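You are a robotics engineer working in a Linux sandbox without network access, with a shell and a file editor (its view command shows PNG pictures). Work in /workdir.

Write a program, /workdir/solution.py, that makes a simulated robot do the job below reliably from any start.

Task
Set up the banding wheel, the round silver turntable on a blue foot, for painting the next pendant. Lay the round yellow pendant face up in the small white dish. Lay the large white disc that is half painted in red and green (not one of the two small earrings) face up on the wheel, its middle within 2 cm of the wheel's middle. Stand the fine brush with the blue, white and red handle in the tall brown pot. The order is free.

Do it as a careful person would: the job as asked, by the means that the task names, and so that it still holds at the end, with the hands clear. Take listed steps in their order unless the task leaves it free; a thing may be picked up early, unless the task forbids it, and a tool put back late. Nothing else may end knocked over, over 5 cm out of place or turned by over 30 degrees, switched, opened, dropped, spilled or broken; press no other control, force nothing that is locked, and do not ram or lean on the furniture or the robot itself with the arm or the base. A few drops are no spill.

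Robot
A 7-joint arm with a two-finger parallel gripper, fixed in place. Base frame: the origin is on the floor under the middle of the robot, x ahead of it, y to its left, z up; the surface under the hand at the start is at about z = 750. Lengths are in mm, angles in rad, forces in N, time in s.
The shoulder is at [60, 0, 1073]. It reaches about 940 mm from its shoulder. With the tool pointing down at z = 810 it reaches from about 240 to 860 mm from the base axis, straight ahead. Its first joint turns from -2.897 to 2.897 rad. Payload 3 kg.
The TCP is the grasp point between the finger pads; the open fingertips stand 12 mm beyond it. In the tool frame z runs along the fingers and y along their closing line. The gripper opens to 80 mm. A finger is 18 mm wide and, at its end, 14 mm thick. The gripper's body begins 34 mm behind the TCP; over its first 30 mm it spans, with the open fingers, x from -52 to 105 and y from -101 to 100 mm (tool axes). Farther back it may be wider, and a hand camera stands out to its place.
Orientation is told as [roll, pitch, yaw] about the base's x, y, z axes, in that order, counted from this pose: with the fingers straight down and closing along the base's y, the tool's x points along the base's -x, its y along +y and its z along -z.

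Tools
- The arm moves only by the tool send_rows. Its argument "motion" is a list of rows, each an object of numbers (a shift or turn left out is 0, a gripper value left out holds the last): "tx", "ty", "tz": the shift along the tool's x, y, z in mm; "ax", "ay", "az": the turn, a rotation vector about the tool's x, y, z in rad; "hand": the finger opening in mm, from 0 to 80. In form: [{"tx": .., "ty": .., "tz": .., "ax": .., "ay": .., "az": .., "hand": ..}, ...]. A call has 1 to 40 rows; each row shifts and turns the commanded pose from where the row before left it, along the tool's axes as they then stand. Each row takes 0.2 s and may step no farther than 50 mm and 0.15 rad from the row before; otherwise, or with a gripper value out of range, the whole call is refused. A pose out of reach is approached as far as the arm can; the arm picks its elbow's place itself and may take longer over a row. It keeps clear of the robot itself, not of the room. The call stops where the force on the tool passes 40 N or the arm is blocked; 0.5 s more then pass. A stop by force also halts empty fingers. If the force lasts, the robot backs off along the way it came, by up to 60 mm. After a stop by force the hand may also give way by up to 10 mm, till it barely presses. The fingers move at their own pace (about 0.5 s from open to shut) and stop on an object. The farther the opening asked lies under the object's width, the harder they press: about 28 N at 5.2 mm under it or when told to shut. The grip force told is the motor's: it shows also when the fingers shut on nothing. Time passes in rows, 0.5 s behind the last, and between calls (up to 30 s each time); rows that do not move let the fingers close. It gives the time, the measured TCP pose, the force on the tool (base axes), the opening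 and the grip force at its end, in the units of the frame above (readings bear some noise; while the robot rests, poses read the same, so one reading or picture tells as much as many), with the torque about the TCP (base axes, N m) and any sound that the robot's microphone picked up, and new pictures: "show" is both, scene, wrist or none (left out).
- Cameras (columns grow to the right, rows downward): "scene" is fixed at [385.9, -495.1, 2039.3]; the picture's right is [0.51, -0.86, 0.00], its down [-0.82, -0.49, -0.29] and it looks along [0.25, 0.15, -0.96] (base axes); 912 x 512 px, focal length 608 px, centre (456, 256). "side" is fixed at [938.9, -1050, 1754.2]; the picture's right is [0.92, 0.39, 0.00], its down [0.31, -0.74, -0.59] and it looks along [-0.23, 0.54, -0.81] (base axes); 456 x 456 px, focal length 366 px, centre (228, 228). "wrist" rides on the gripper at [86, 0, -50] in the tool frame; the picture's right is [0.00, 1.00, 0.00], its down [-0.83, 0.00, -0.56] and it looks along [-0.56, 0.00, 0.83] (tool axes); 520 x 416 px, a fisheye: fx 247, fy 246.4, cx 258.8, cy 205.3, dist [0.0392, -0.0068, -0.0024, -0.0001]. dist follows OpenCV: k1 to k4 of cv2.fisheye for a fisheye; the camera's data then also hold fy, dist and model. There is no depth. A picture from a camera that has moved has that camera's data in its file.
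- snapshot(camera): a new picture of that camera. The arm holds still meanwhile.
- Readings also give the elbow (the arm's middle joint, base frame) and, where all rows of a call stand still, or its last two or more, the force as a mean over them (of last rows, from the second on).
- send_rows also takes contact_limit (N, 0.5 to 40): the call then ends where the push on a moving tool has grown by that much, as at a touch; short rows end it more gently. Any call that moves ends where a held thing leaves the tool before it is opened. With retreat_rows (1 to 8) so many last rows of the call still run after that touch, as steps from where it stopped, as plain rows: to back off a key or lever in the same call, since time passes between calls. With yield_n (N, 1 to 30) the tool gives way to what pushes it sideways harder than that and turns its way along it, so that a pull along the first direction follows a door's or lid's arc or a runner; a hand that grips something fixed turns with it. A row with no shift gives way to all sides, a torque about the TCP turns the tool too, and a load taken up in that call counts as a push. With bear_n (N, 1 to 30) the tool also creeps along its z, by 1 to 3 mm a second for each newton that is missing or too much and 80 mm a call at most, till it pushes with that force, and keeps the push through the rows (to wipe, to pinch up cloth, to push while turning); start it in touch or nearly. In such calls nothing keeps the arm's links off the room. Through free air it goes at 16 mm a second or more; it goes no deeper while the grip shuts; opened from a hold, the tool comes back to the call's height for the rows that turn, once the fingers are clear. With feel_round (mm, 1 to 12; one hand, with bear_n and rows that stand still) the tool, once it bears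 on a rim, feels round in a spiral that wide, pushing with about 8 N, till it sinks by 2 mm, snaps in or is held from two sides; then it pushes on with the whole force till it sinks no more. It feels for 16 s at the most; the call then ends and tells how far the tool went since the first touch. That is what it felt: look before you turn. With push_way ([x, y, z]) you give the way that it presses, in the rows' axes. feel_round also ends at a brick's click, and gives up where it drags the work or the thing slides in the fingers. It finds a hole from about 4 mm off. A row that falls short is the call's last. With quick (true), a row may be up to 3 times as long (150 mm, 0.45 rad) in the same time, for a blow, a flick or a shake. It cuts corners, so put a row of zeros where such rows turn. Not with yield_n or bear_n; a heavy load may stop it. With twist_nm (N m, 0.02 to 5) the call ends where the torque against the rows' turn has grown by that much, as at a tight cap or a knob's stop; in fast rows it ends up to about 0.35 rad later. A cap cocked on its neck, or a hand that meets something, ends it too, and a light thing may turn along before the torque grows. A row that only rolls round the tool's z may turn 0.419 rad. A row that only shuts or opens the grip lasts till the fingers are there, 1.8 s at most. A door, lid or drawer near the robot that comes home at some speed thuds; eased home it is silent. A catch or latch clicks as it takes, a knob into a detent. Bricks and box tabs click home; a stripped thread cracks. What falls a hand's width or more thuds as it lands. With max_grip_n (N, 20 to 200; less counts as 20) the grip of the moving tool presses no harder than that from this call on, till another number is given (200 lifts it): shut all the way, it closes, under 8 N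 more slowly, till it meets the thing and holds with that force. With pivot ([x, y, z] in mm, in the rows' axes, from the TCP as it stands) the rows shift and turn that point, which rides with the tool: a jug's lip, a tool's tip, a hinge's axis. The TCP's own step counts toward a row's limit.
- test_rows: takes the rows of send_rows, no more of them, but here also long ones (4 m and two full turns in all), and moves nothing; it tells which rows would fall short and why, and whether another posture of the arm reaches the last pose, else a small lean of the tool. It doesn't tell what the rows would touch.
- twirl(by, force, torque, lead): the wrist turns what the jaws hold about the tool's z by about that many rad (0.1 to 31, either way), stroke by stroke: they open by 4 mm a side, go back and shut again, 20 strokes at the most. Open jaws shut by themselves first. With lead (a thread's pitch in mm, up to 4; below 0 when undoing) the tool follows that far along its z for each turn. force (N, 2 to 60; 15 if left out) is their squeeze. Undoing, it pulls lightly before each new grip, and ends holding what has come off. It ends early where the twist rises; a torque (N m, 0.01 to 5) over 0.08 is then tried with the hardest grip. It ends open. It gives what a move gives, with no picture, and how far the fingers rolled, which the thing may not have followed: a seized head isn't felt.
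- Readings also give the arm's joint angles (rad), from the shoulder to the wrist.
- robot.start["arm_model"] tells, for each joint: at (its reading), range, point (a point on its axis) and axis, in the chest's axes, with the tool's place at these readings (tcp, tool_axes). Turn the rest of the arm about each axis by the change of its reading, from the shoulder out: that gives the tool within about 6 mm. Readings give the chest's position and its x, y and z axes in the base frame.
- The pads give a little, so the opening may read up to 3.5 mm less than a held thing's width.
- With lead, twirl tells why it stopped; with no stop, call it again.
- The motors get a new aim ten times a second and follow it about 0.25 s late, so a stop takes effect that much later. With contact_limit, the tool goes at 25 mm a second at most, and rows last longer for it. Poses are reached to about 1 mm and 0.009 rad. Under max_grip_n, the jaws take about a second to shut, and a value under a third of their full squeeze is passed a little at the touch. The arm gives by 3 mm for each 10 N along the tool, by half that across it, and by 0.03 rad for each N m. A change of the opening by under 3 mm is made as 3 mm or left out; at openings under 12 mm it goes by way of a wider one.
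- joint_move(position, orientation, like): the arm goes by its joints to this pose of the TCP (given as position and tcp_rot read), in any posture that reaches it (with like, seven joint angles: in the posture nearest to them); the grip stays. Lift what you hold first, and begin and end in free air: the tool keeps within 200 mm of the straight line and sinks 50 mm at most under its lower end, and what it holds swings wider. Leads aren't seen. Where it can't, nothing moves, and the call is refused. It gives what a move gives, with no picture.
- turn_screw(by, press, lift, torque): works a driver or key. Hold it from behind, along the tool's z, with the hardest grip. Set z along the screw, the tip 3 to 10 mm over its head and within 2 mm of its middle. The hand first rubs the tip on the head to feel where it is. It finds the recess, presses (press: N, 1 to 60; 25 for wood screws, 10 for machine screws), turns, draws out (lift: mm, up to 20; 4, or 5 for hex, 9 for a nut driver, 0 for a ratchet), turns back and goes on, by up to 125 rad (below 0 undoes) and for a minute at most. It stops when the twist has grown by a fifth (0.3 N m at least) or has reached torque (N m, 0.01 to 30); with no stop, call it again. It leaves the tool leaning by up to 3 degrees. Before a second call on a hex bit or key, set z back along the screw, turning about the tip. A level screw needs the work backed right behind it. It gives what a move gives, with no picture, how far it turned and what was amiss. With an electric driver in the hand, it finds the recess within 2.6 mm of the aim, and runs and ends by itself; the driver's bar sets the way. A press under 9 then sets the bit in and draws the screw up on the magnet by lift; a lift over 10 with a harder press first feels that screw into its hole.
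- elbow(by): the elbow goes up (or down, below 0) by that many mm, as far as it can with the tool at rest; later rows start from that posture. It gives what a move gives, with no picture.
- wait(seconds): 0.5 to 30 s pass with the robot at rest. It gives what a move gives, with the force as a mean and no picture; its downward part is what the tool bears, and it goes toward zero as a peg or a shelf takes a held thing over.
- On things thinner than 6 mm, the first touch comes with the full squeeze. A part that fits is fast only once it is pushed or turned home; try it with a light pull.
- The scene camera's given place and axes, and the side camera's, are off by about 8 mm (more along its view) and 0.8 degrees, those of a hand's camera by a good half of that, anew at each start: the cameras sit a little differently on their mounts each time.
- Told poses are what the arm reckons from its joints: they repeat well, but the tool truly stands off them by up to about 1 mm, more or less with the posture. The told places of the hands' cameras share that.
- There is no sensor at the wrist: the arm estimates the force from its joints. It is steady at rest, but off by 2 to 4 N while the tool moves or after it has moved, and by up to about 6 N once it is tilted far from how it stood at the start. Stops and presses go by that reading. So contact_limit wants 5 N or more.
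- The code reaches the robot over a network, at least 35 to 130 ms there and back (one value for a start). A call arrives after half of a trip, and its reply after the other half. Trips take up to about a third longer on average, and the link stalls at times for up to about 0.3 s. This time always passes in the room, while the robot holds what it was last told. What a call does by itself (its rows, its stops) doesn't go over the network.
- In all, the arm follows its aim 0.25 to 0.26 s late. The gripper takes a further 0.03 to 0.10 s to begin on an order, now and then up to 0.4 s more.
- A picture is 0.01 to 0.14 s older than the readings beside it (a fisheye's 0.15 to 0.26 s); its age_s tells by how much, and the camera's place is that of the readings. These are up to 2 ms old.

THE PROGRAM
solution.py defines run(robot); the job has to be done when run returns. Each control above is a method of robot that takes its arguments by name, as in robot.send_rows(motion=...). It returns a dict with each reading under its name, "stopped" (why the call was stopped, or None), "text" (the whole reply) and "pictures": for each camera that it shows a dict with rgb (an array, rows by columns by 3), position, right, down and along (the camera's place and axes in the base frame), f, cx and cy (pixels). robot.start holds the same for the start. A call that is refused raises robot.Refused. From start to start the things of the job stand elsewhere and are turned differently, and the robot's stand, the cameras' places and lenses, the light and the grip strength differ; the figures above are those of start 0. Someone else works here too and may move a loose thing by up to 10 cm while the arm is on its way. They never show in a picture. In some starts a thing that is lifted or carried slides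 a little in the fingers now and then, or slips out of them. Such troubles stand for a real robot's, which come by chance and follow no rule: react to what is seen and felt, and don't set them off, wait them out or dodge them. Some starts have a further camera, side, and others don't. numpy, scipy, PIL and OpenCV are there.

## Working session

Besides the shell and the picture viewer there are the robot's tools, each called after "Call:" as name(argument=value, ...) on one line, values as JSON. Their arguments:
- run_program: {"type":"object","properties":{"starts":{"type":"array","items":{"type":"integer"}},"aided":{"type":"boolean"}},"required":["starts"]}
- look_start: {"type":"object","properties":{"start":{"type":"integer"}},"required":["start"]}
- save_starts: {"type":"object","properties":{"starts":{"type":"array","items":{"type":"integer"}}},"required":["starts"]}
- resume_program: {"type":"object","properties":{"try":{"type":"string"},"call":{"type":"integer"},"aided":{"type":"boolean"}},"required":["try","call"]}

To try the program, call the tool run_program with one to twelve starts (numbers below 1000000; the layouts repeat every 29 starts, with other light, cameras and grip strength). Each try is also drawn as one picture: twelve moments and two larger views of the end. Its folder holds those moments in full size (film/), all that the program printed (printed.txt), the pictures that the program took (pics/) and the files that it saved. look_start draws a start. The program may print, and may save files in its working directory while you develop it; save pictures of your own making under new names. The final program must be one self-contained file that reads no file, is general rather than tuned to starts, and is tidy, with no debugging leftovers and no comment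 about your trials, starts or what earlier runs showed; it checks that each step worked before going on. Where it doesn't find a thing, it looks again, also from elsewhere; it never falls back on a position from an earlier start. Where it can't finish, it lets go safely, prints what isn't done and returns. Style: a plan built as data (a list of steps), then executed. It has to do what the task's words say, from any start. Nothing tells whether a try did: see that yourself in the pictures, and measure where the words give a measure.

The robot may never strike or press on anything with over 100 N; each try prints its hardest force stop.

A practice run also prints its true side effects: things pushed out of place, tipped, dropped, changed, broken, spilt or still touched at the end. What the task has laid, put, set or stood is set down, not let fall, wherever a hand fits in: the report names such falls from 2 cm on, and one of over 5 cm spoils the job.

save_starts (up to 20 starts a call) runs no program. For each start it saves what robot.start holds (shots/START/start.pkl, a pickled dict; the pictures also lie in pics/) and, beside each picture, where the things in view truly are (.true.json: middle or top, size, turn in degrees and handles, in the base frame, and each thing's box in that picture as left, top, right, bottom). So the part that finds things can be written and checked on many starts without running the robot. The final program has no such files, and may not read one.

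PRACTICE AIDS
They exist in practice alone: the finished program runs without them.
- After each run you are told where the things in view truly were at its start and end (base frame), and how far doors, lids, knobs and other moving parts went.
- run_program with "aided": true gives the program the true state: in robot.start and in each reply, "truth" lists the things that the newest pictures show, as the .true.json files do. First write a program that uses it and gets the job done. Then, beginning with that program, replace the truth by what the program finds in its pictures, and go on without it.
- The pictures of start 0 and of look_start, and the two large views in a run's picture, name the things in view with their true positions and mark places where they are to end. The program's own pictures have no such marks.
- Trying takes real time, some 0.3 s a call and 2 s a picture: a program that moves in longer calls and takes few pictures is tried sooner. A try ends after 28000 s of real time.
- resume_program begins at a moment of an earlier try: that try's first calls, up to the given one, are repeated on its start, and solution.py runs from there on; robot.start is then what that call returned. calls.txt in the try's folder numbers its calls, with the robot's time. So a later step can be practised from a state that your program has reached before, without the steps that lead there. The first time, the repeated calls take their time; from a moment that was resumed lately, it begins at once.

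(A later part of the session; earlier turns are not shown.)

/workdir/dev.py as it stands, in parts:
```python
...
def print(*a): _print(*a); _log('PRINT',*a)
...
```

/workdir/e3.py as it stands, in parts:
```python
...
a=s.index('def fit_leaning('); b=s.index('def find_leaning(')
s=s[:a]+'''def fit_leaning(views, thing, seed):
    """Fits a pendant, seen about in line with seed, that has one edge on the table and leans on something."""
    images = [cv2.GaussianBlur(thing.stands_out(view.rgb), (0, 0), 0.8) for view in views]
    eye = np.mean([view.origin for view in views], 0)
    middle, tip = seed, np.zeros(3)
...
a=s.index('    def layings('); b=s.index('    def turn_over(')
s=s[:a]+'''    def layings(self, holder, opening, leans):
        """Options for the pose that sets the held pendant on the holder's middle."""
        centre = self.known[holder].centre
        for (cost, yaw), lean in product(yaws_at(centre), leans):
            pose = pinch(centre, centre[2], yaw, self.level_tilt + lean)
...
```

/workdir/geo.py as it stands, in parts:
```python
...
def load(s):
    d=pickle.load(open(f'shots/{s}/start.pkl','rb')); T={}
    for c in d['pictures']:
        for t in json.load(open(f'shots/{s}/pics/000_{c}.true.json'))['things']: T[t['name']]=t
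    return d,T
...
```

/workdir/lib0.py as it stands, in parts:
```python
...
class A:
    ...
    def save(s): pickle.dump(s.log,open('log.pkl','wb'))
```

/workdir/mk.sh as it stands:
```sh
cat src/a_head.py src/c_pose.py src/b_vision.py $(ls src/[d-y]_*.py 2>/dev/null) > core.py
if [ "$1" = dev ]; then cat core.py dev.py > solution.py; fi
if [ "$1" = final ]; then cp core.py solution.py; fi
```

Call:
run_program(starts=[1001,1002,1003,1004,1005,1006,1007,1008,1009,1010,1011,1012])

```text
start 1001: the program ran to its end; ended at 285 s after 123 calls; force stops 0; side effects: none; picture: runs/064_start1001/film.png
truly, at the start (base frame, mm): yellow pendant middle [416.0, 615.0, 805.0], turned 76.0 degrees; mixing dish middle [611.0, 486.0, 763.0], turned -164.0 degrees; half-painted pendant middle [619.0, 256.0, 751.0], turned -74.0 degrees; banding wheel top top [403.0, 629.0, 804.0], turned -45.0 degrees; fine paint brush middle [888.0, 153.0, 753.0], turned 162.0 degrees; brush pot middle [751.0, 234.0, 797.0], turned -36.0 degrees; bangle stand middle [1410.0, 232.0, 865.0], turned -73.0 degrees; flat paint brush middle [509.0, 417.0, 754.0], turned -53.0 degrees
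truly, at the end (base frame, mm): yellow pendant middle [611.0, 486.0, 755.0], turned 73.0 degrees; mixing dish middle [612.0, 486.0, 763.0], turned -164.0 degrees; half-painted pendant middle [404.0, 631.0, 805.0], turned -71.0 degrees; banding wheel top top [403.0, 629.0, 804.0], turned -47.0 degrees; fine paint brush middle [750.0, 256.0, 835.0], turned 100.0 degrees; brush pot middle [751.0, 234.0, 797.0], turned -36.0 degrees; bangle stand middle [1410.0, 232.0, 865.0], turned -73.0 degrees; flat paint brush middle [509.0, 417.0, 754.0], turned -53.0 degrees
truly, parts that move: banding wheel turns from 0 (shut) to 360 (open) degrees: -0 at the start, -2 to -0 on the way, -1.9 at the end
Again (stand the fine brush in the pot): the fine brush does not show where it was

start 1002: the program ran to its end; ended at 284 s after 133 calls; force stops 1, the hardest at 40 N; side effects: none; picture: runs/064_start1002/film.png
truly, at the start (base frame, mm): yellow pendant middle [684.0, 243.0, 805.0], turned 136.0 degrees; mixing dish middle [706.0, 14.0, 763.0], turned -2.0 degrees; half-painted pendant middle [573.0, -451.0, 751.0], turned -21.0 degrees; banding wheel top top [680.0, 210.0, 804.0], turned -90.0 degrees; fine paint brush middle [686.0, -470.0, 753.0], turned 117.0 degrees; brush pot middle [572.0, -260.0, 797.0], turned -56.0 degrees; bangle stand middle [1118.0, -786.0, 865.0], turned 82.0 degrees
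truly, at the end (base frame, mm): yellow pendant middle [706.0, 14.0, 755.0], turned 135.0 degrees; mixing dish middle [706.0, 14.0, 763.0], turned -2.0 degrees; half-painted pendant middle [681.0, 211.0, 805.0], turned -23.0 degrees; banding wheel top top [680.0, 210.0, 804.0], turned -93.0 degrees; fine paint brush middle [588.0, -244.0, 835.0], turned 52.0 degrees; brush pot middle [572.0, -260.0, 797.0], turned -56.0 degrees; bangle stand middle [1118.0, -786.0, 865.0], turned 82.0 degrees
truly, parts that move: banding wheel turns from 0 (shut) to 360 (open) degrees: 0 at the start, -3.4 to 0 on the way, -2.9 at the end
Again (lay the yellow pendant in the dish): the yellow pendant does not show where it was
Again (lay the half-painted disc on the wheel): the half-painted disc left the fingers
Again (stand the fine brush in the pot): the fine brush left the fingers

start 1003: the program ran to its end; ended at 211 s after 92 calls; force stops 1, the hardest at 40 N; side effects: none; picture: runs/064_start1003/film.png
truly, at the start (base frame, mm): yellow pendant middle [332.0, 595.0, 805.0], turned -62.0 degrees; mixing dish middle [575.0, 432.0, 763.0], turned 140.0 degrees; half-painted pendant middle [899.0, 236.0, 751.0], turned 40.0 degrees; banding wheel top top [368.0, 594.0, 804.0], turned -45.0 degrees; fine paint brush middle [853.0, 117.0, 753.0], turned 162.0 degrees; brush pot middle [619.0, 287.0, 797.0], turned -160.0 degrees; bangle stand middle [1317.0, 200.0, 865.0], turned -45.0 degrees; banding wheel middle [368.0, 594.0, 798.0], turned to -0.0 degrees (shut 0.0, open 360.0); flat paint brush middle [474.0, 382.0, 754.0], turned -53.0 degrees; resin brush middle [497.0, 405.0, 753.0], turned -49.0 degrees; pencil middle [255.0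, 566.0, 754.0], turned -41.0 degrees; banding wheel base middle [368.0, 594.0, 768.0], turned -45.0 degrees
truly, at the end (base frame, mm): yellow pendant middle [575.0, 432.0, 755.0], turned -77.0 degrees; mixing dish middle [575.0, 432.0, 763.0], turned 140.0 degrees; half-painted pendant middle [367.0, 596.0, 805.0], turned 27.0 degrees; banding wheel top top [368.0, 594.0, 804.0], turned -43.0 degrees; fine paint brush middle [609.0, 307.0, 835.0], turned 116.0 degrees; brush pot middle [619.0, 287.0, 797.0], turned -160.0 degrees; bangle stand middle [1317.0, 200.0, 865.0], turned -45.0 degrees; banding wheel middle [368.0, 594.0, 798.0], turned to 1.9 degrees (shut 0.0, open 360.0); flat paint brush middle [474.0, 382.0, 754.0], turned -53.0 degrees; resin brush middle [497.0, 405.0, 753.0], turned -49.0 degrees; pencil middle [255.0, 566.0, 754.0], turned -41.0 degrees; banding wheel base middle [368.0, 594.0, 768.0], turned -45.0 degrees
truly, parts that move: banding wheel turns from 0 (shut) to 360 (open) degrees: -0 at the start, -0 to 2 on the way, 1.9 at the end

start 1004: the program ran to its end; ended at 204 s after 90 calls; force stops 0; side effects: none; picture: runs/064_start1004/film.png
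truly, at the start (base frame, mm): yellow pendant middle [368.0, 632.0, 805.0], turned -117.0 degrees; mixing dish middle [690.0, 453.0, 763.0], turned -143.0 degrees; half-painted pendant middle [623.0, 274.0, 751.0], turned 6.0 degrees; banding wheel top top [403.0, 629.0, 804.0], turned -45.0 degrees; fine paint brush middle [888.0, 153.0, 753.0], turned 162.0 degrees; brush pot middle [753.0, 315.0, 797.0], turned -30.0 degrees; bangle stand middle [1352.0, 235.0, 865.0], turned -45.0 degrees
truly, at the end (base frame, mm): yellow pendant middle [690.0, 453.0, 755.0], turned -128.0 degrees; mixing dish middle [690.0, 453.0, 763.0], turned -143.0 degrees; half-painted pendant middle [403.0, 630.0, 805.0], turned 8.0 degrees; banding wheel top top [403.0, 629.0, 804.0], turned -44.0 degrees; fine paint brush middle [750.0, 337.0, 835.0], turned 106.0 degrees; brush pot middle [753.0, 315.0, 797.0], turned -30.0 degrees; bangle stand middle [1352.0, 235.0, 865.0], turned -45.0 degrees
truly, parts that move: banding wheel turns from 0 (shut) to 360 (open) degrees: -0 at the start, -0.9 to 1.4 on the way, 1.4 at the end

start 1005: the program ran to its end; ended at 435 s after 191 calls; force stops 0; side effects: none; picture: runs/064_start1005/film.png
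truly, at the start (base frame, mm): yellow pendant middle [383.0, 561.0, 805.0], turned -89.0 degrees; mixing dish middle [490.0, 511.0, 763.0], turned -137.0 degrees; half-painted pendant middle [643.0, 394.0, 751.0], turned -30.0 degrees; banding wheel top top [368.0, 594.0, 804.0], turned -45.0 degrees; fine paint brush middle [853.0, 117.0, 753.0], turned 162.0 degrees; brush pot middle [671.0, 156.0, 797.0], turned 38.0 degrees; bangle stand middle [1317.0, 200.0, 865.0], turned -45.0 degrees; pencil middle [255.0, 566.0, 754.0], turned -41.0 degrees; banding wheel middle [368.0, 594.0, 798.0], turned to -0.0 degrees (shut 0.0, open 360.0); banding wheel base middle [368.0, 594.0, 768.0], turned -45.0 degrees
truly, at the end (base frame, mm): yellow pendant middle [490.0, 511.0, 755.0], turned 29.0 degrees; mixing dish middle [490.0, 511.0, 763.0], turned -136.0 degrees; half-painted pendant middle [367.0, 595.0, 805.0], turned -26.0 degrees; banding wheel top top [368.0, 594.0, 804.0], turned -40.0 degrees; fine paint brush middle [671.0, 178.0, 835.0], turned 95.0 degrees; brush pot middle [671.0, 156.0, 797.0], turned 38.0 degrees; bangle stand middle [1317.0, 200.0, 865.0], turned -45.0 degrees; pencil middle [255.0, 566.0, 754.0], turned -41.0 degrees; banding wheel middle [368.0, 594.0, 798.0], turned to 5.3 degrees (shut 0.0, open 360.0)
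truly, parts that move: banding wheel turns from 0 (shut) to 360 (open) degrees: -0 at the start, -0 to 5.3 on the way, 5.3 at the end
Again (lay the half-painted disc on the wheel): the half-painted disc does not show where it was
Again (lay the half-painted disc on the wheel): the half-painted disc left the fingers
Again (stand the fine brush in the pot): the fine brush does not show where it was
Again (stand the fine brush in the pot): the fine brush left the fingers
Again (stand the fine brush in the pot): the fine brush does not show where it was

start 1006: the program ran to its end; ended at 211 s after 88 calls; force stops 0; side effects: none; picture: runs/064_start1006/film.png
truly, at the start (base frame, mm): yellow pendant middle [322.0, 592.0, 805.0], turned 119.0 degrees; mixing dish middle [627.0, 416.0, 763.0], turned 117.0 degrees; half-painted pendant middle [675.0, 243.0, 751.0], turned 32.0 degrees; banding wheel top top [332.0, 629.0, 804.0], turned -45.0 degrees; fine paint brush middle [818.0, 153.0, 753.0], turned 162.0 degrees; brush pot middle [744.0, 338.0, 797.0], turned -174.0 degrees; bangle stand middle [1326.0, 250.0, 865.0], turned -48.0 degrees; pencil middle [219.0, 601.0, 754.0], turned -41.0 degrees; banding wheel middle [332.0, 629.0, 798.0], turned to -0.0 degrees (shut 0.0, open 360.0); banding wheel base middle [332.0, 629.0, 768.0], turned -45.0 degrees
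truly, at the end (base frame, mm): yellow pendant middle [627.0, 416.0, 755.0], turned 67.0 degrees; mixing dish middle [627.0, 416.0, 763.0], turned 117.0 degrees; half-painted pendant middle [332.0, 631.0, 805.0], turned 33.0 degrees; banding wheel top top [332.0, 629.0, 804.0], turned -42.0 degrees; fine paint brush middle [735.0, 359.0, 835.0], turned 106.0 degrees; brush pot middle [744.0, 338.0, 797.0], turned -174.0 degrees; bangle stand middle [1326.0, 250.0, 865.0], turned -48.0 degrees; pencil middle [219.0, 601.0, 754.0], turned -41.0 degrees; banding wheel middle [332.0, 629.0, 798.0], turned to 3.0 degrees (shut 0.0, open 360.0); banding wheel base middle [332.0, 629.0, 768.0], turned -45.0 degrees
truly, parts that move: banding wheel turns from 0 (shut) to 360 (open) degrees: -0 at the start, -0 to 3.3 on the way, 3 at the end

start 1007: the program ran to its end; ended at 211 s after 90 calls; force stops 0; side effects: none; picture: runs/064_start1007/film.png
truly, at the start (base frame, mm): yellow pendant middle [358.0, 650.0, 805.0], turned 171.0 degrees; mixing dish middle [667.0, 407.0, 763.0], turned -27.0 degrees; half-painted pendant middle [634.0, 181.0, 751.0], turned -158.0 degrees; banding wheel top top [332.0, 629.0, 804.0], turned -45.0 degrees; fine paint brush middle [817.0, 153.0, 753.0], turned 162.0 degrees; brush pot middle [738.0, 323.0, 797.0], turned -128.0 degrees; bangle stand middle [1326.0, 244.0, 865.0], turned -38.0 degrees
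truly, at the end (base frame, mm): yellow pendant middle [667.0, 407.0, 755.0], turned -5.0 degrees; mixing dish middle [667.0, 407.0, 763.0], turned -27.0 degrees; half-painted pendant middle [333.0, 630.0, 805.0], turned -159.0 degrees; banding wheel top top [332.0, 629.0, 804.0], turned -44.0 degrees; fine paint brush middle [733.0, 345.0, 835.0], turned 110.0 degrees; brush pot middle [738.0, 323.0, 797.0], turned -128.0 degrees; bangle stand middle [1326.0, 244.0, 865.0], turned -38.0 degrees
truly, parts that move: banding wheel turns from 0 (shut) to 360 (open) degrees: 0 at the start, -0.3 to 1.3 on the way, 1.3 at the end

start 1008: the program ran to its end; ended at 232 s after 104 calls; force stops 0; side effects: none; picture: runs/064_start1008/film.png
truly, at the start (base frame, mm): yellow pendant middle [662.0, 225.0, 805.0], turned 81.0 degrees; mixing dish middle [557.0, -180.0, 763.0], turned -134.0 degrees; half-painted pendant middle [522.0, -442.0, 751.0], turned -158.0 degrees; banding wheel top top [630.0, 210.0, 804.0], turned -90.0 degrees; fine paint brush middle [636.0, -470.0, 753.0], turned 117.0 degrees; brush pot middle [711.0, -210.0, 797.0], turned 5.0 degrees; bangle stand middle [1023.0, -740.0, 865.0], turned -90.0 degrees; flat paint brush middle [555.0, -15.0, 754.0], turned -98.0 degrees; banding wheel middle [630.0, 210.0, 798.0], turned to 0.0 degrees (shut 0.0, open 360.0); resin brush middle [588.0, -15.0, 753.0], turned -94.0 degrees; pencil middle [530.0, 270.0, 754.0], turned -86.0 degrees; banding wheel base middle [630.0, 210.0, 768.0], turned -90.0 degrees
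truly, at the end (base frame, mm): yellow pendant middle [557.0, -180.0, 755.0], turned 73.0 degrees; mixing dish middle [557.0, -180.0, 763.0], turned -134.0 degrees; half-painted pendant middle [632.0, 212.0, 805.0], turned -157.0 degrees; banding wheel top top [630.0, 210.0, 804.0], turned -91.0 degrees; fine paint brush middle [723.0, -191.0, 835.0], turned 65.0 degrees; brush pot middle [711.0, -210.0, 797.0], turned 5.0 degrees; bangle stand middle [1023.0, -740.0, 865.0], turned -90.0 degrees; flat paint brush middle [555.0, -15.0, 754.0], turned -98.0 degrees; banding wheel middle [630.0, 210.0, 798.0], turned to -1.1 degrees (shut 0.0, open 360.0); resin brush middle [588.0, -15.0, 753.0], turned -94.0 degrees; pencil middle [530.0, 270.0, 754.0], turned -86.0 degrees; banding wheel base middle [630.0, 210.0, 768.0], turned -90.0 degrees
truly, parts that move: banding wheel turns from 0 (shut) to 360 (open) degrees: 0 at the start, -1.6 to 0 on the way, -1.1 at the end
Again (lay the yellow pendant in the dish): the yellow pendant left the fingers

start 1009: the program ran to its end; ended at 209 s after 91 calls; force stops 0; side effects: none; picture: runs/064_start1009/film.png
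truly, at the start (base frame, mm): yellow pendant middle [596.0, 186.0, 805.0], turned 81.0 degrees; mixing dish middle [715.0, -220.0, 763.0], turned 72.0 degrees; half-painted pendant middle [514.0, -529.0, 751.0], turned 153.0 degrees; banding wheel top top [630.0, 210.0, 804.0], turned -90.0 degrees; fine paint brush middle [636.0, -470.0, 753.0], turned 117.0 degrees; brush pot middle [589.0, -219.0, 797.0], turned 40.0 degrees; bangle stand middle [1030.0, -772.0, 865.0], turned 95.0 degrees; flat paint brush middle [555.0, -15.0, 754.0], turned -98.0 degrees; resin brush middle [588.0, -15.0, 753.0], turned -94.0 degrees; banding wheel middle [630.0, 210.0, 798.0], turned to -0.0 degrees (shut 0.0, open 360.0); banding wheel base middle [630.0, 210.0, 768.0], turned -90.0 degrees; pencil middle [530.0, 270.0, 754.0], turned -86.0 degrees
truly, at the end (base frame, mm): yellow pendant middle [716.0, -220.0, 755.0], turned 99.0 degrees; mixing dish middle [716.0, -220.0, 763.0], turned 72.0 degrees; half-painted pendant middle [629.0, 211.0, 805.0], turned 154.0 degrees; banding wheel top top [630.0, 210.0, 804.0], turned -95.0 degrees; fine paint brush middle [616.0, -138.0, 835.0], turned 68.0 degrees; brush pot middle [605.0, -158.0, 797.0], turned 38.0 degrees; bangle stand middle [1030.0, -772.0, 865.0], turned 95.0 degrees; flat paint brush middle [555.0, -15.0, 754.0], turned -98.0 degrees; resin brush middle [588.0, -15.0, 753.0], turned -94.0 degrees; banding wheel middle [630.0, 210.0, 798.0], turned to -5.0 degrees (shut 0.0, open 360.0); banding wheel base middle [630.0, 210.0, 768.0], turned -90.0 degrees; pencil middle [530.0, 270.0, 754.0], turned -86.0 degrees
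truly, parts that move: banding wheel turns from 0 (shut) to 360 (open) degrees: -0 at the start, -5.1 to -0 on the way, -5 at the end

start 1010: the program ran to its end; ended at 207 s after 89 calls; force stops 0; side effects: none; picture: runs/064_start1010/film.png
truly, at the start (base frame, mm): yellow pendant middle [406.0, 661.0, 805.0], turned 117.0 degrees; mixing dish middle [681.0, 490.0, 763.0], turned 41.0 degrees; half-painted pendant middle [742.0, 228.0, 751.0], turned -56.0 degrees; banding wheel top top [403.0, 629.0, 804.0], turned -45.0 degrees; fine paint brush middle [888.0, 153.0, 753.0], turned 162.0 degrees; brush pot middle [750.0, 377.0, 797.0], turned -14.0 degrees; bangle stand middle [1402.0, 214.0, 865.0], turned -57.0 degrees
truly, at the end (base frame, mm): yellow pendant middle [688.0, 490.0, 755.0], turned 19.0 degrees; mixing dish middle [688.0, 490.0, 763.0], turned 41.0 degrees; half-painted pendant middle [401.0, 629.0, 805.0], turned -54.0 degrees; banding wheel top top [403.0, 629.0, 804.0], turned -45.0 degrees; fine paint brush middle [741.0, 398.0, 834.0], turned 109.0 degrees; brush pot middle [750.0, 377.0, 797.0], turned -14.0 degrees; bangle stand middle [1402.0, 214.0, 865.0], turned -57.0 degrees
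truly, parts that move: banding wheel turns from 0 (shut) to 360 (open) degrees: 0 at the start, -0.2 to 0.2 on the way, -0.2 at the end

start 1011: the program ran to its end; ended at 1330 s after 582 calls; force stops 1, the hardest at 40 N; side effects: none; picture: runs/064_start1011/film.png
truly, at the start (base frame, mm): yellow pendant middle [310.0, 665.0, 805.0], turned -133.0 degrees; mixing dish middle [614.0, 428.0, 763.0], turned 49.0 degrees; half-painted pendant middle [585.0, 287.0, 751.0], turned 5.0 degrees; banding wheel top top [332.0, 629.0, 804.0], turned -45.0 degrees; fine paint brush middle [818.0, 153.0, 753.0], turned 162.0 degrees; brush pot middle [723.0, 320.0, 797.0], turned -128.0 degrees; bangle stand middle [1282.0, 235.0, 865.0], turned -45.0 degrees; banding wheel middle [332.0, 629.0, 798.0], turned to 0.0 degrees (shut 0.0, open 360.0); flat paint brush middle [438.0, 417.0, 754.0], turned -53.0 degrees; resin brush middle [462.0, 441.0, 753.0], turned -49.0 degrees; pencil middle [219.0, 601.0, 754.0], turned -41.0 degrees; square pendant blank middle [523.0, 608.0, 752.0], turned -39.0 degrees; round pendant blank middle [481.0, 721.0, 751.0], turned -30.0 degrees
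truly, at the end (base frame, mm): yellow pendant middle [615.0, 428.0, 755.0], turned -175.0 degrees; mixing dish middle [614.0, 428.0, 763.0], turned 49.0 degrees; half-painted pendant middle [332.0, 629.0, 805.0], turned 10.0 degrees; banding wheel top top [333.0, 629.0, 804.0], turned -44.0 degrees; fine paint brush middle [814.0, 152.0, 753.0], turned 160.0 degrees; brush pot middle [723.0, 320.0, 797.0], turned -128.0 degrees; bangle stand middle [1282.0, 235.0, 865.0], turned -45.0 degrees; banding wheel middle [333.0, 629.0, 798.0], turned to 1.1 degrees (shut 0.0, open 360.0); flat paint brush middle [438.0, 417.0, 754.0], turned -53.0 degrees; resin brush middle [462.0, 441.0, 753.0], turned -49.0 degrees; pencil middle [219.0, 601.0, 754.0], turned -41.0 degrees; square pendant blank middle [523.0, 608.0, 752.0], turned -39.0 degrees; round pendant blank middle [481.0, 721.0, 751.0], turned -30.0 degrees
truly, parts that move: banding wheel turns from 0 (shut) to 360 (open) degrees: 0 at the start, -0.1 to 2.2 on the way, 1.1 at the end
Again (lay the yellow pendant in the dish): the yellow pendant does not show where it was
Again (stand the fine brush in the pot): the brush could not be stood in the pot
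Again (stand the fine brush in the pot): the brush could not be stood in the pot
Again (stand the fine brush in the pot): the brush could not be stood in the pot
Again (stand the fine brush in the pot): the brush could not be stood in the pot
Again (stand the fine brush in the pot): the brush could not be stood in the pot
Again (stand the fine brush in the pot): the brush could not be stood in the pot
Again (stand the fine brush in the pot): the brush could not be stood in the pot
Again (stand the fine brush in the pot): the brush could not be stood in the pot
Again (stand the fine brush in the pot): the brush could not be stood in the pot
Again (stand the fine brush in the pot): the brush could not be stood in the pot
Again (stand the fine brush in the pot): the brush could not be stood in the pot
Again (stand the fine brush in the pot): the brush could not be stood in the pot
Not done: stand the fine brush in the pot

start 1012: the program ran to its end; ended at 299 s after 129 calls; force stops 0; side effects: none; picture: runs/064_start1012/film.png
truly, at the start (base frame, mm): yellow pendant middle [747.0, 199.0, 805.0], turned -67.0 degrees; mixing dish middle [786.0, -191.0, 763.0], turned 168.0 degrees; half-painted pendant middle [710.0, -314.0, 751.0], turned 59.0 degrees; banding wheel top top [730.0, 210.0, 804.0], turned -90.0 degrees; fine paint brush middle [736.0, -470.0, 753.0], turned 117.0 degrees; brush pot middle [822.0, -329.0, 797.0], turned 131.0 degrees; bangle stand middle [1123.0, -740.0, 865.0], turned -90.0 degrees
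truly, at the end (base frame, mm): yellow pendant middle [787.0, -191.0, 755.0], turned -66.0 degrees; mixing dish middle [787.0, -191.0, 763.0], turned 168.0 degrees; half-painted pendant middle [732.0, 212.0, 805.0], turned 55.0 degrees; banding wheel top top [730.0, 210.0, 804.0], turned -92.0 degrees; fine paint brush middle [802.0, -320.0, 835.0], turned 149.0 degrees; brush pot middle [822.0, -329.0, 797.0], turned 131.0 degrees; bangle stand middle [1123.0, -740.0, 865.0], turned -90.0 degrees
truly, parts that move: banding wheel turns from 0 (shut) to 360 (open) degrees: 0 at the start, -1.7 to 0.3 on the way, -1.7 at the end
Again (stand the fine brush in the pot): the fine brush left the fingers
```

```bash
cd /workdir && sed -n 1,5p runs/064_start1011/calls.txt; sed -n 70,135p runs/064_start1011/calls.txt | cut -c1-220; ls runs/064_start1011/pics | head -70; for s in 1002 1003 1011; do grep -n -i "force" runs/064_start$s/calls.txt | grep -v "changed by" | cut -c1-250 | head; done
```

```text
1 3.3 s send_rows
2 4.0 s send_rows
3 7.3 s send_rows
4 8.1 s send_rows
5 13.5 s send_rows
70 146.2 s send_rows
71 150.1 s send_rows
72 151.4 s send_rows
73 151.5 s test_rows
74 158.5 s send_rows
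75 159.2 s send_rows
76 159.6 s test_rows
77 163.6 s send_rows
78 164.3 s send_rows
79 164.7 s test_rows
80 168.6 s send_rows
81 169.4 s send_rows
82 169.8 s test_rows
83 173.7 s send_rows
84 174.5 s send_rows
85 174.8 s test_rows
86 178.8 s send_rows
87 179.5 s send_rows
88 179.9 s test_rows
89 183.8 s send_rows
90 184.6 s send_rows
91 184.9 s test_rows
92 188.9 s send_rows
93 189.6 s send_rows
94 190.0 s test_rows
95 194.0 s send_rows
96 194.7 s send_rows
97 203.1 s send_rows
98 211.7 s send_rows
99 216.8 s send_rows
100 217.7 s send_rows
101 220.5 s send_rows
102 221.7 s send_rows
103 223.7 s send_rows
104 224.4 s send_rows
105 228.3 s send_rows
106 229.0 s send_rows
107 234.7 s send_rows
108 235.4 s send_rows
109 236.2 s test_rows
110 240.3 s send_rows
111 241.5 s send_rows
112 245.4 s send_rows
113 246.2 s send_rows
114 250.1 s send_rows
115 251.3 s send_rows
116 251.4 s test_rows
117 258.3 s send_rows
118 259.1 s send_rows
119 259.5 s test_rows
120 263.5 s send_rows
121 264.2 s send_rows
122 264.6 s test_rows
123 268.5 s send_rows
124 269.3 s send_rows
125 269.7 s test_rows
126 273.7 s send_rows
127 274.4 s send_rows
128 274.8 s test_rows
129 278.8 s send_rows
130 279.5 s send_rows
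131 280.1 s test_rows
132 284.1 s send_rows
133 284.8 s send_rows
134 285.2 s test_rows
135 289.1 s send_rows
000_scene.json
000_scene.png
000_side.json
000_side.png
000_wrist.json
000_wrist.png
002_wrist.json
002_wrist.png
005_wrist.json
005_wrist.png
008_wrist.json
008_wrist.png
011_wrist.json
011_wrist.png
013_wrist.json
013_wrist.png
016_wrist.json
016_wrist.png
022_wrist.json
022_wrist.png
027_wrist.json
027_wrist.png
033_wrist.json
033_wrist.png
040_wrist.json
040_wrist.png
042_wrist.json
042_wrist.png
049_wrist.json
049_wrist.png
051_wrist.json
051_wrist.png
054_wrist.json
054_wrist.png
057_wrist.json
057_wrist.png
062_wrist.json
062_wrist.png
069_wrist.json
069_wrist.png
071_wrist.json
071_wrist.png
076_wrist.json
076_wrist.png
079_wrist.json
079_wrist.png
081_wrist.json
081_wrist.png
084_wrist.json
084_wrist.png
090_wrist.json
090_wrist.png
096_wrist.json
096_wrist.png
099_wrist.json
099_wrist.png
103_wrist.json
103_wrist.png
106_wrist.json
106_wrist.png
110_wrist.json
110_wrist.png
113_wrist.json
113_wrist.png
117_wrist.json
117_wrist.png
120_wrist.json
120_wrist.png
130_wrist.json
130_wrist.png
```

View /workdir/runs/064_start1011/film.png

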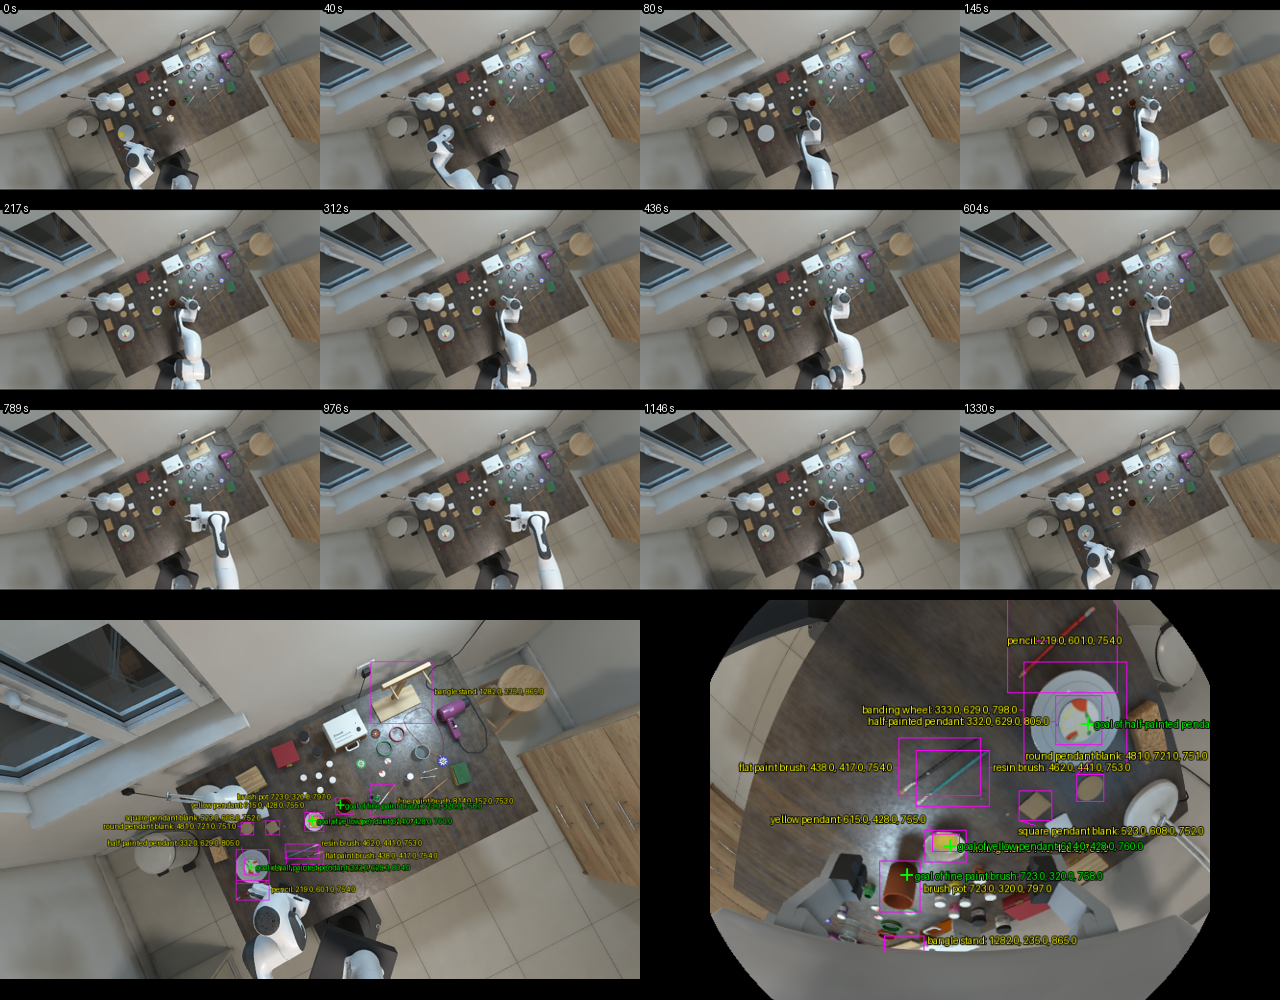

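```bash
cd /workdir && cat runs/064_start1011/pics/079_wrist.json | head -c 900; echo; ls runs/064_start1011/pics | grep -c png; python3 - <<'E'
from PIL import Image
import glob
fs=sorted(glob.glob('runs/064_start1011/pics/*_wrist.png'))
print([f[-13:-10] for f in fs])
pick=[f for f in fs if f[-13:-10] in ('071','076','079','081','084','090')]
im=Image.new('RGB',(520*3,416*2))
for i,f in enumerate(pick): im.paste(Image.open(f),((i%3)*520,(i//3)*416))
im.save('v/a.png')
E
```

```text
{"position": [702.7, 113.3, 945.3], "right": [-0.1735, 0.9848, 0.0043], "down": [0.816, 0.1412, 0.5605], "along": [0.5514, 0.1008, -0.8282], "f": 247.0, "cx": 258.8, "cy": 205.3, "fy": 246.4, "dist": [0.0392, -0.0068, -0.0024, -0.0001], "model": "fisheye", "age_s": 0.219}
168
['000', '002', '005', '008', '011', '013', '016', '022', '027', '033', '040', '042', '049', '051', '054', '057', '062', '069', '071', '076', '079', '081', '084', '090', '096', '099', '103', '106', '110', '113', '117', '120', '130', '133', '135', '141', '147', '150', '153', '157', '160', '163', '167', '170', '180', '183', '185', '190', '196', '199', '203', '206', '209', '213', '216', '219', '228', '230', '233', '238', '244', '247', '250', '253', '256', '260', '263', '266', '275', '277', '279', '285', '290', '293', '296', '300', '303', '306', '309', '312', '321', '323', '325', '331', '336', '339', '342', '346', '349', '352', '355', '358', '367', '369', '371', '376', '382', '385', '388', '391', '394', '397', '400', '404', '412', '414', '417', '422', '427', '430', '433', '436', '439', '443', '446', '449', '457', '460', '462', '467', '472', '475', '478', '481', '485', '488', '491', '494', '502', '504', '507', '512', '517', '520', '523', '526', '529', '532', '536', '539', '547', '549', '551', '556', '562', '565', '568', '571',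 '574', '577', '580', '583', '593', '595', '597', '602', '607', '610', '613', '616', '620', '623', '626', '629', '637', '639']
```

View /workdir/v/a.png

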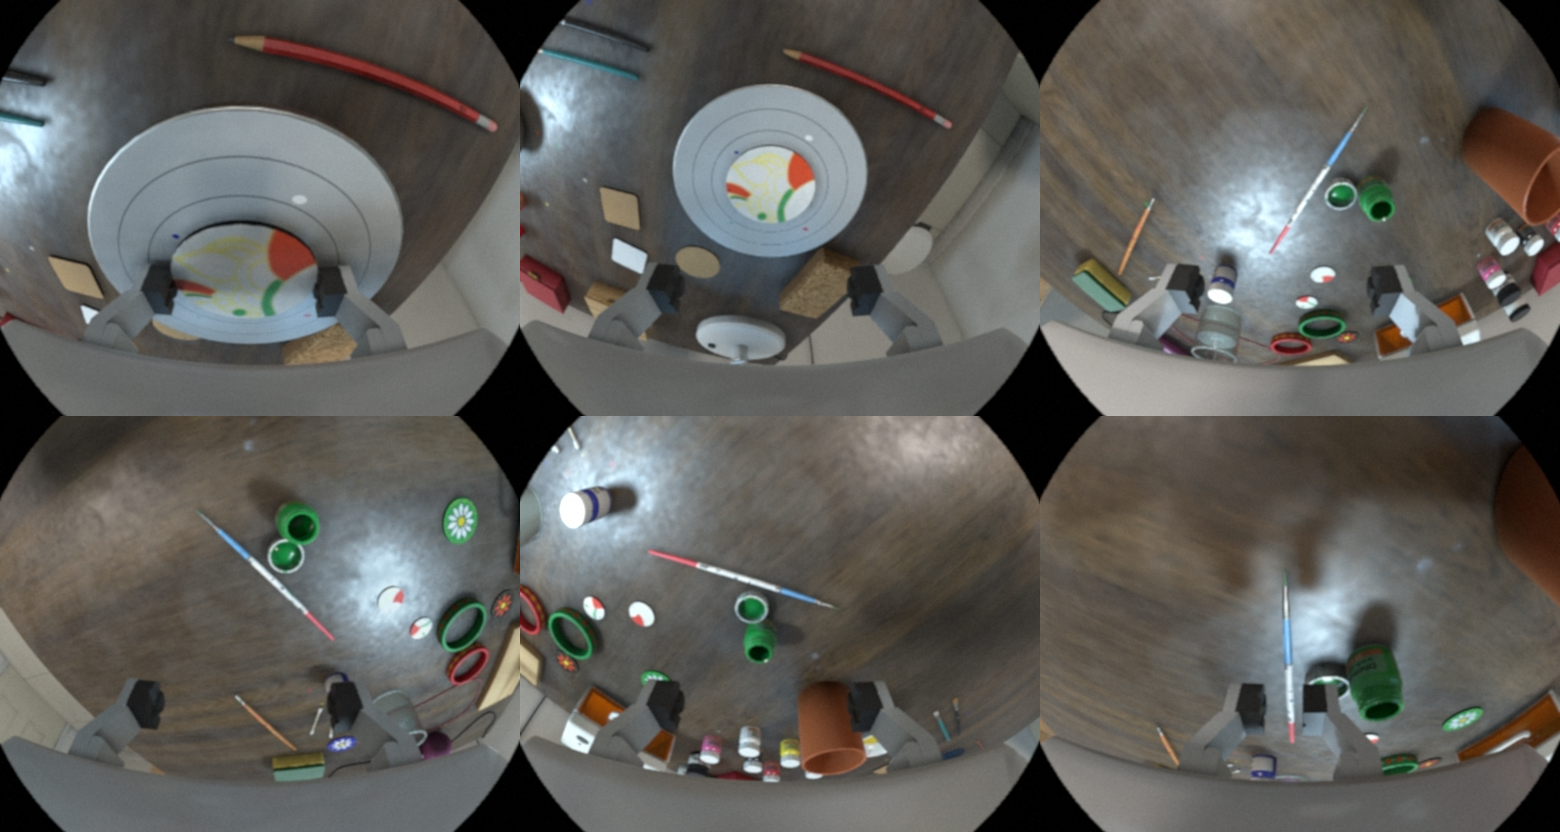

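```bash
cd /workdir && python3 - <<'E'
from PIL import Image
import glob,json
fs=sorted(glob.glob('runs/064_start1011/pics/*_wrist.png'))
pick=[f for f in fs if f[-13:-10] in ('096','099','103','106','110','113')]
im=Image.new('RGB',(520*3,416*2))
for i,f in enumerate(pick):
    im.paste(Image.open(f),((i%3)*520,(i//3)*416)); j=json.load(open(f[:-3]+'json')); print(j['position'],j['along'])
im.save('v/a.png')
E
```

```text
[642.3, 179.1, 1126.1] [-0.2112, 0.5457, -0.811]
[718.1, 331.8, 1126.6] [-0.2144, 0.5514, -0.8063]
[642.4, 178.8, 1126.3] [-0.2162, 0.5441, -0.8107]
[717.3, 332.4, 1126.5] [-0.2077, 0.5452, -0.8121]
[640.6, 179.1, 1127.7] [-0.217, 0.5406, -0.8128]
[718.3, 331.1, 1126.3] [-0.2099, 0.5493, -0.8089]
```

View /workdir/v/a.png

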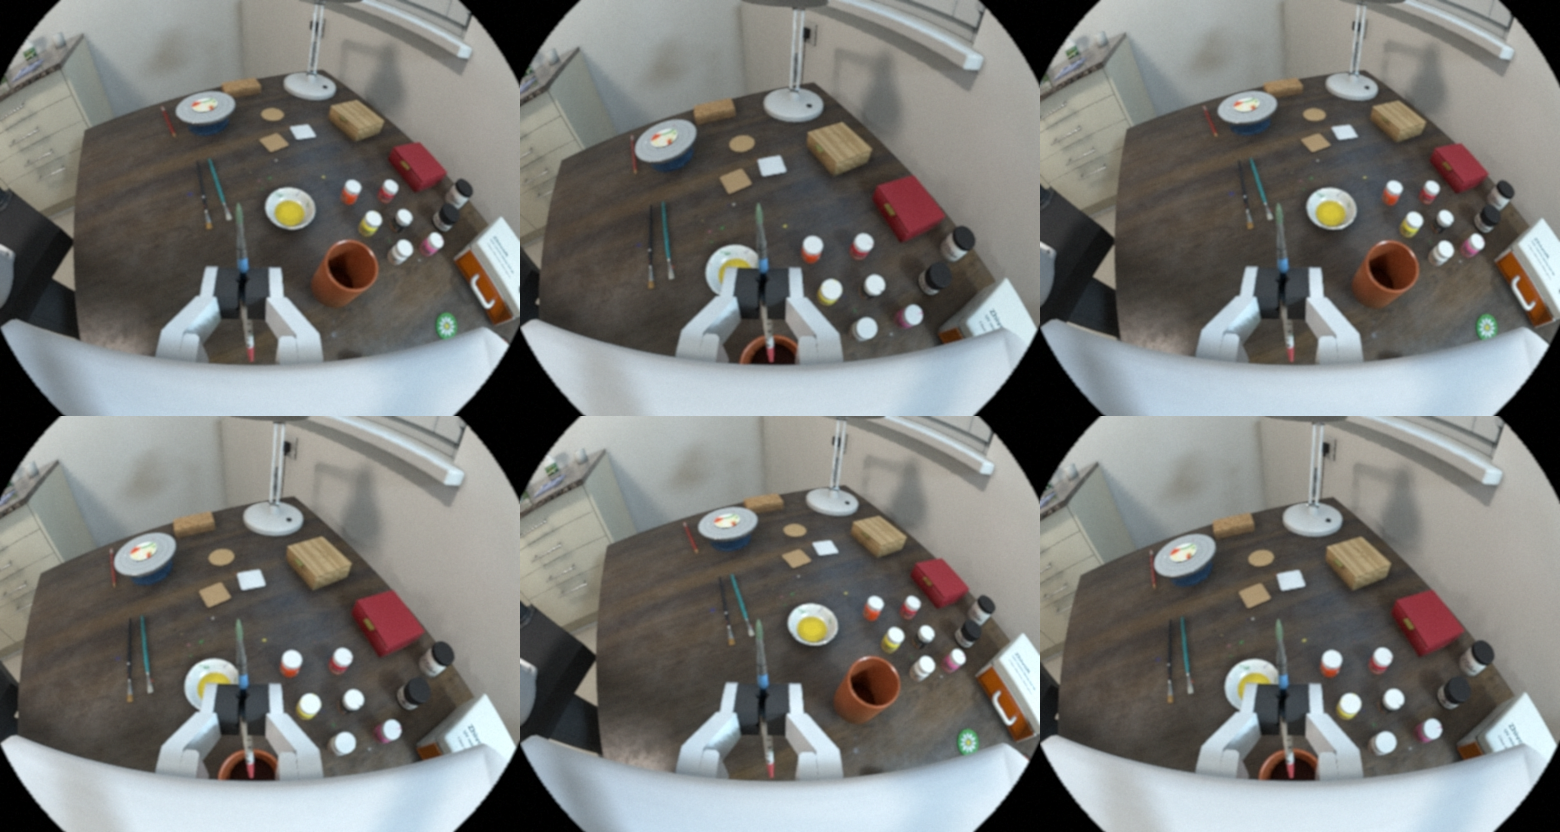

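```bash
cd /workdir && cp solution.py final_v1.py && sh mk.sh dev
```

```text
(no output)
```

Call:
run_program(starts=[1011,1002,1003], aided=true)

```text
start 1011: the program ran to its end; ended at 694 s after 304 calls; force stops 0; side effects: none; picture: runs/065_start1011/film.png
truly, at the start (base frame, mm): yellow pendant middle [310.0, 665.0, 805.0], turned -133.0 degrees; mixing dish middle [614.0, 428.0, 763.0], turned 49.0 degrees; half-painted pendant middle [585.0, 287.0, 751.0], turned 5.0 degrees; banding wheel top top [332.0, 629.0, 804.0], turned -45.0 degrees; fine paint brush middle [818.0, 153.0, 753.0], turned 162.0 degrees; brush pot middle [723.0, 320.0, 797.0], turned -128.0 degrees; bangle stand middle [1282.0, 235.0, 865.0], turned -45.0 degrees; banding wheel middle [332.0, 629.0, 798.0], turned to 0.0 degrees (shut 0.0, open 360.0); flat paint brush middle [438.0, 417.0, 754.0], turned -53.0 degrees; resin brush middle [462.0, 441.0, 753.0], turned -49.0 degrees; pencil middle [219.0, 601.0, 754.0], turned -41.0 degrees; square pendant blank middle [523.0, 608.0, 752.0], turned -39.0 degrees; round pendant blank middle [481.0, 721.0, 751.0], turned -30.0 degrees
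truly, at the end (base frame, mm): yellow pendant middle [615.0, 428.0, 755.0], turned -79.0 degrees; mixing dish middle [615.0, 428.0, 763.0], turned 49.0 degrees; half-painted pendant middle [332.0, 629.0, 805.0], turned 9.0 degrees; banding wheel top top [332.0, 629.0, 804.0], turned -41.0 degrees; fine paint brush middle [718.0, 342.0, 835.0], turned 108.0 degrees; brush pot middle [723.0, 320.0, 797.0], turned -128.0 degrees; bangle stand middle [1282.0, 235.0, 865.0], turned -45.0 degrees; banding wheel middle [332.0, 629.0, 798.0], turned to 3.5 degrees (shut 0.0, open 360.0); flat paint brush middle [438.0, 417.0, 754.0], turned -53.0 degrees; resin brush middle [462.0, 441.0, 753.0], turned -49.0 degrees; pencil middle [219.0, 601.0, 754.0], turned -41.0 degrees; square pendant blank middle [523.0, 608.0, 752.0], turned -39.0 degrees; round pendant blank middle [481.0, 721.0, 751.0], turned -30.0 degrees
truly, parts that move: banding wheel turns from 0 (shut) to 360 (open) degrees: 0 at the start, -3.6 to 3.5 on the way, 3.5 at the end
Again (stand the fine brush in the pot): the brush could not be stood in the pot
Again (stand the fine brush in the pot): the brush could not be stood in the pot
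Again (stand the fine brush in the pot): the brush could not be stood in the pot
Again (stand the fine brush in the pot): the brush could not be stood in the pot
Again (stand the fine brush in the pot): the brush could not be stood in the pot

start 1002: the program ran to its end; ended at 231 s after 113 calls; force stops 0; side effects: none; picture: runs/065_start1002/film.png
truly, at the start (base frame, mm): yellow pendant middle [684.0, 243.0, 805.0], turned 136.0 degrees; mixing dish middle [706.0, 14.0, 763.0], turned -2.0 degrees; half-painted pendant middle [573.0, -451.0, 751.0], turned -21.0 degrees; banding wheel top top [680.0, 210.0, 804.0], turned -90.0 degrees; fine paint brush middle [686.0, -470.0, 753.0], turned 117.0 degrees; brush pot middle [572.0, -260.0, 797.0], turned -56.0 degrees; bangle stand middle [1118.0, -786.0, 865.0], turned 82.0 degrees
truly, at the end (base frame, mm): yellow pendant middle [706.0, 14.0, 755.0], turned 137.0 degrees; mixing dish middle [706.0, 14.0, 763.0], turned -2.0 degrees; half-painted pendant middle [680.0, 208.0, 805.0], turned -23.0 degrees; banding wheel top top [680.0, 210.0, 804.0], turned -87.0 degrees; fine paint brush middle [586.0, -243.0, 835.0], turned 56.0 degrees; brush pot middle [572.0, -260.0, 797.0], turned -56.0 degrees; bangle stand middle [1118.0, -786.0, 865.0], turned 82.0 degrees
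truly, parts that move: banding wheel turns from 0 (shut) to 360 (open) degrees: 0 at the start, -2.6 to 3.5 on the way, 3.5 at the end
Again (lay the yellow pendant in the dish): the yellow pendant does not show where it was
Again (lay the yellow pendant in the dish): the yellow pendant left the fingers

start 1003: the program ran to its end; ended at 214 s after 92 calls; force stops 0; side effects: none; picture: runs/065_start1003/film.png
truly, at the start (base frame, mm): yellow pendant middle [332.0, 595.0, 805.0], turned -62.0 degrees; mixing dish middle [575.0, 432.0, 763.0], turned 140.0 degrees; half-painted pendant middle [899.0, 236.0, 751.0], turned 40.0 degrees; banding wheel top top [368.0, 594.0, 804.0], turned -45.0 degrees; fine paint brush middle [853.0, 117.0, 753.0], turned 162.0 degrees; brush pot middle [619.0, 287.0, 797.0], turned -160.0 degrees; bangle stand middle [1317.0, 200.0, 865.0], turned -45.0 degrees; banding wheel middle [368.0, 594.0, 798.0], turned to -0.0 degrees (shut 0.0, open 360.0); flat paint brush middle [474.0, 382.0, 754.0], turned -53.0 degrees; resin brush middle [497.0, 405.0, 753.0], turned -49.0 degrees; pencil middle [255.0, 566.0, 754.0], turned -41.0 degrees; banding wheel base middle [368.0, 594.0, 768.0], turned -45.0 degrees
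truly, at the end (base frame, mm): yellow pendant middle [575.0, 432.0, 755.0], turned -78.0 degrees; mixing dish middle [575.0, 432.0, 763.0], turned 140.0 degrees; half-painted pendant middle [367.0, 595.0, 805.0], turned 35.0 degrees; banding wheel top top [368.0, 594.0, 804.0], turned -44.0 degrees; fine paint brush middle [646.0, 360.0, 834.0], turned 121.0 degrees; brush pot middle [659.0, 342.0, 797.0], turned -161.0 degrees; bangle stand middle [1317.0, 200.0, 865.0], turned -45.0 degrees; banding wheel middle [368.0, 594.0, 798.0], turned to 0.6 degrees (shut 0.0, open 360.0); flat paint brush middle [474.0, 382.0, 754.0], turned -53.0 degrees; resin brush middle [497.0, 405.0, 753.0], turned -49.0 degrees; pencil middle [255.0, 566.0, 754.0], turned -41.0 degrees; banding wheel base middle [368.0, 594.0, 768.0], turned -45.0 degrees
truly, parts that move: banding wheel turns from 0 (shut) to 360 (open) degrees: -0 at the start, -0 to 1.9 on the way, 0.6 at the end
```

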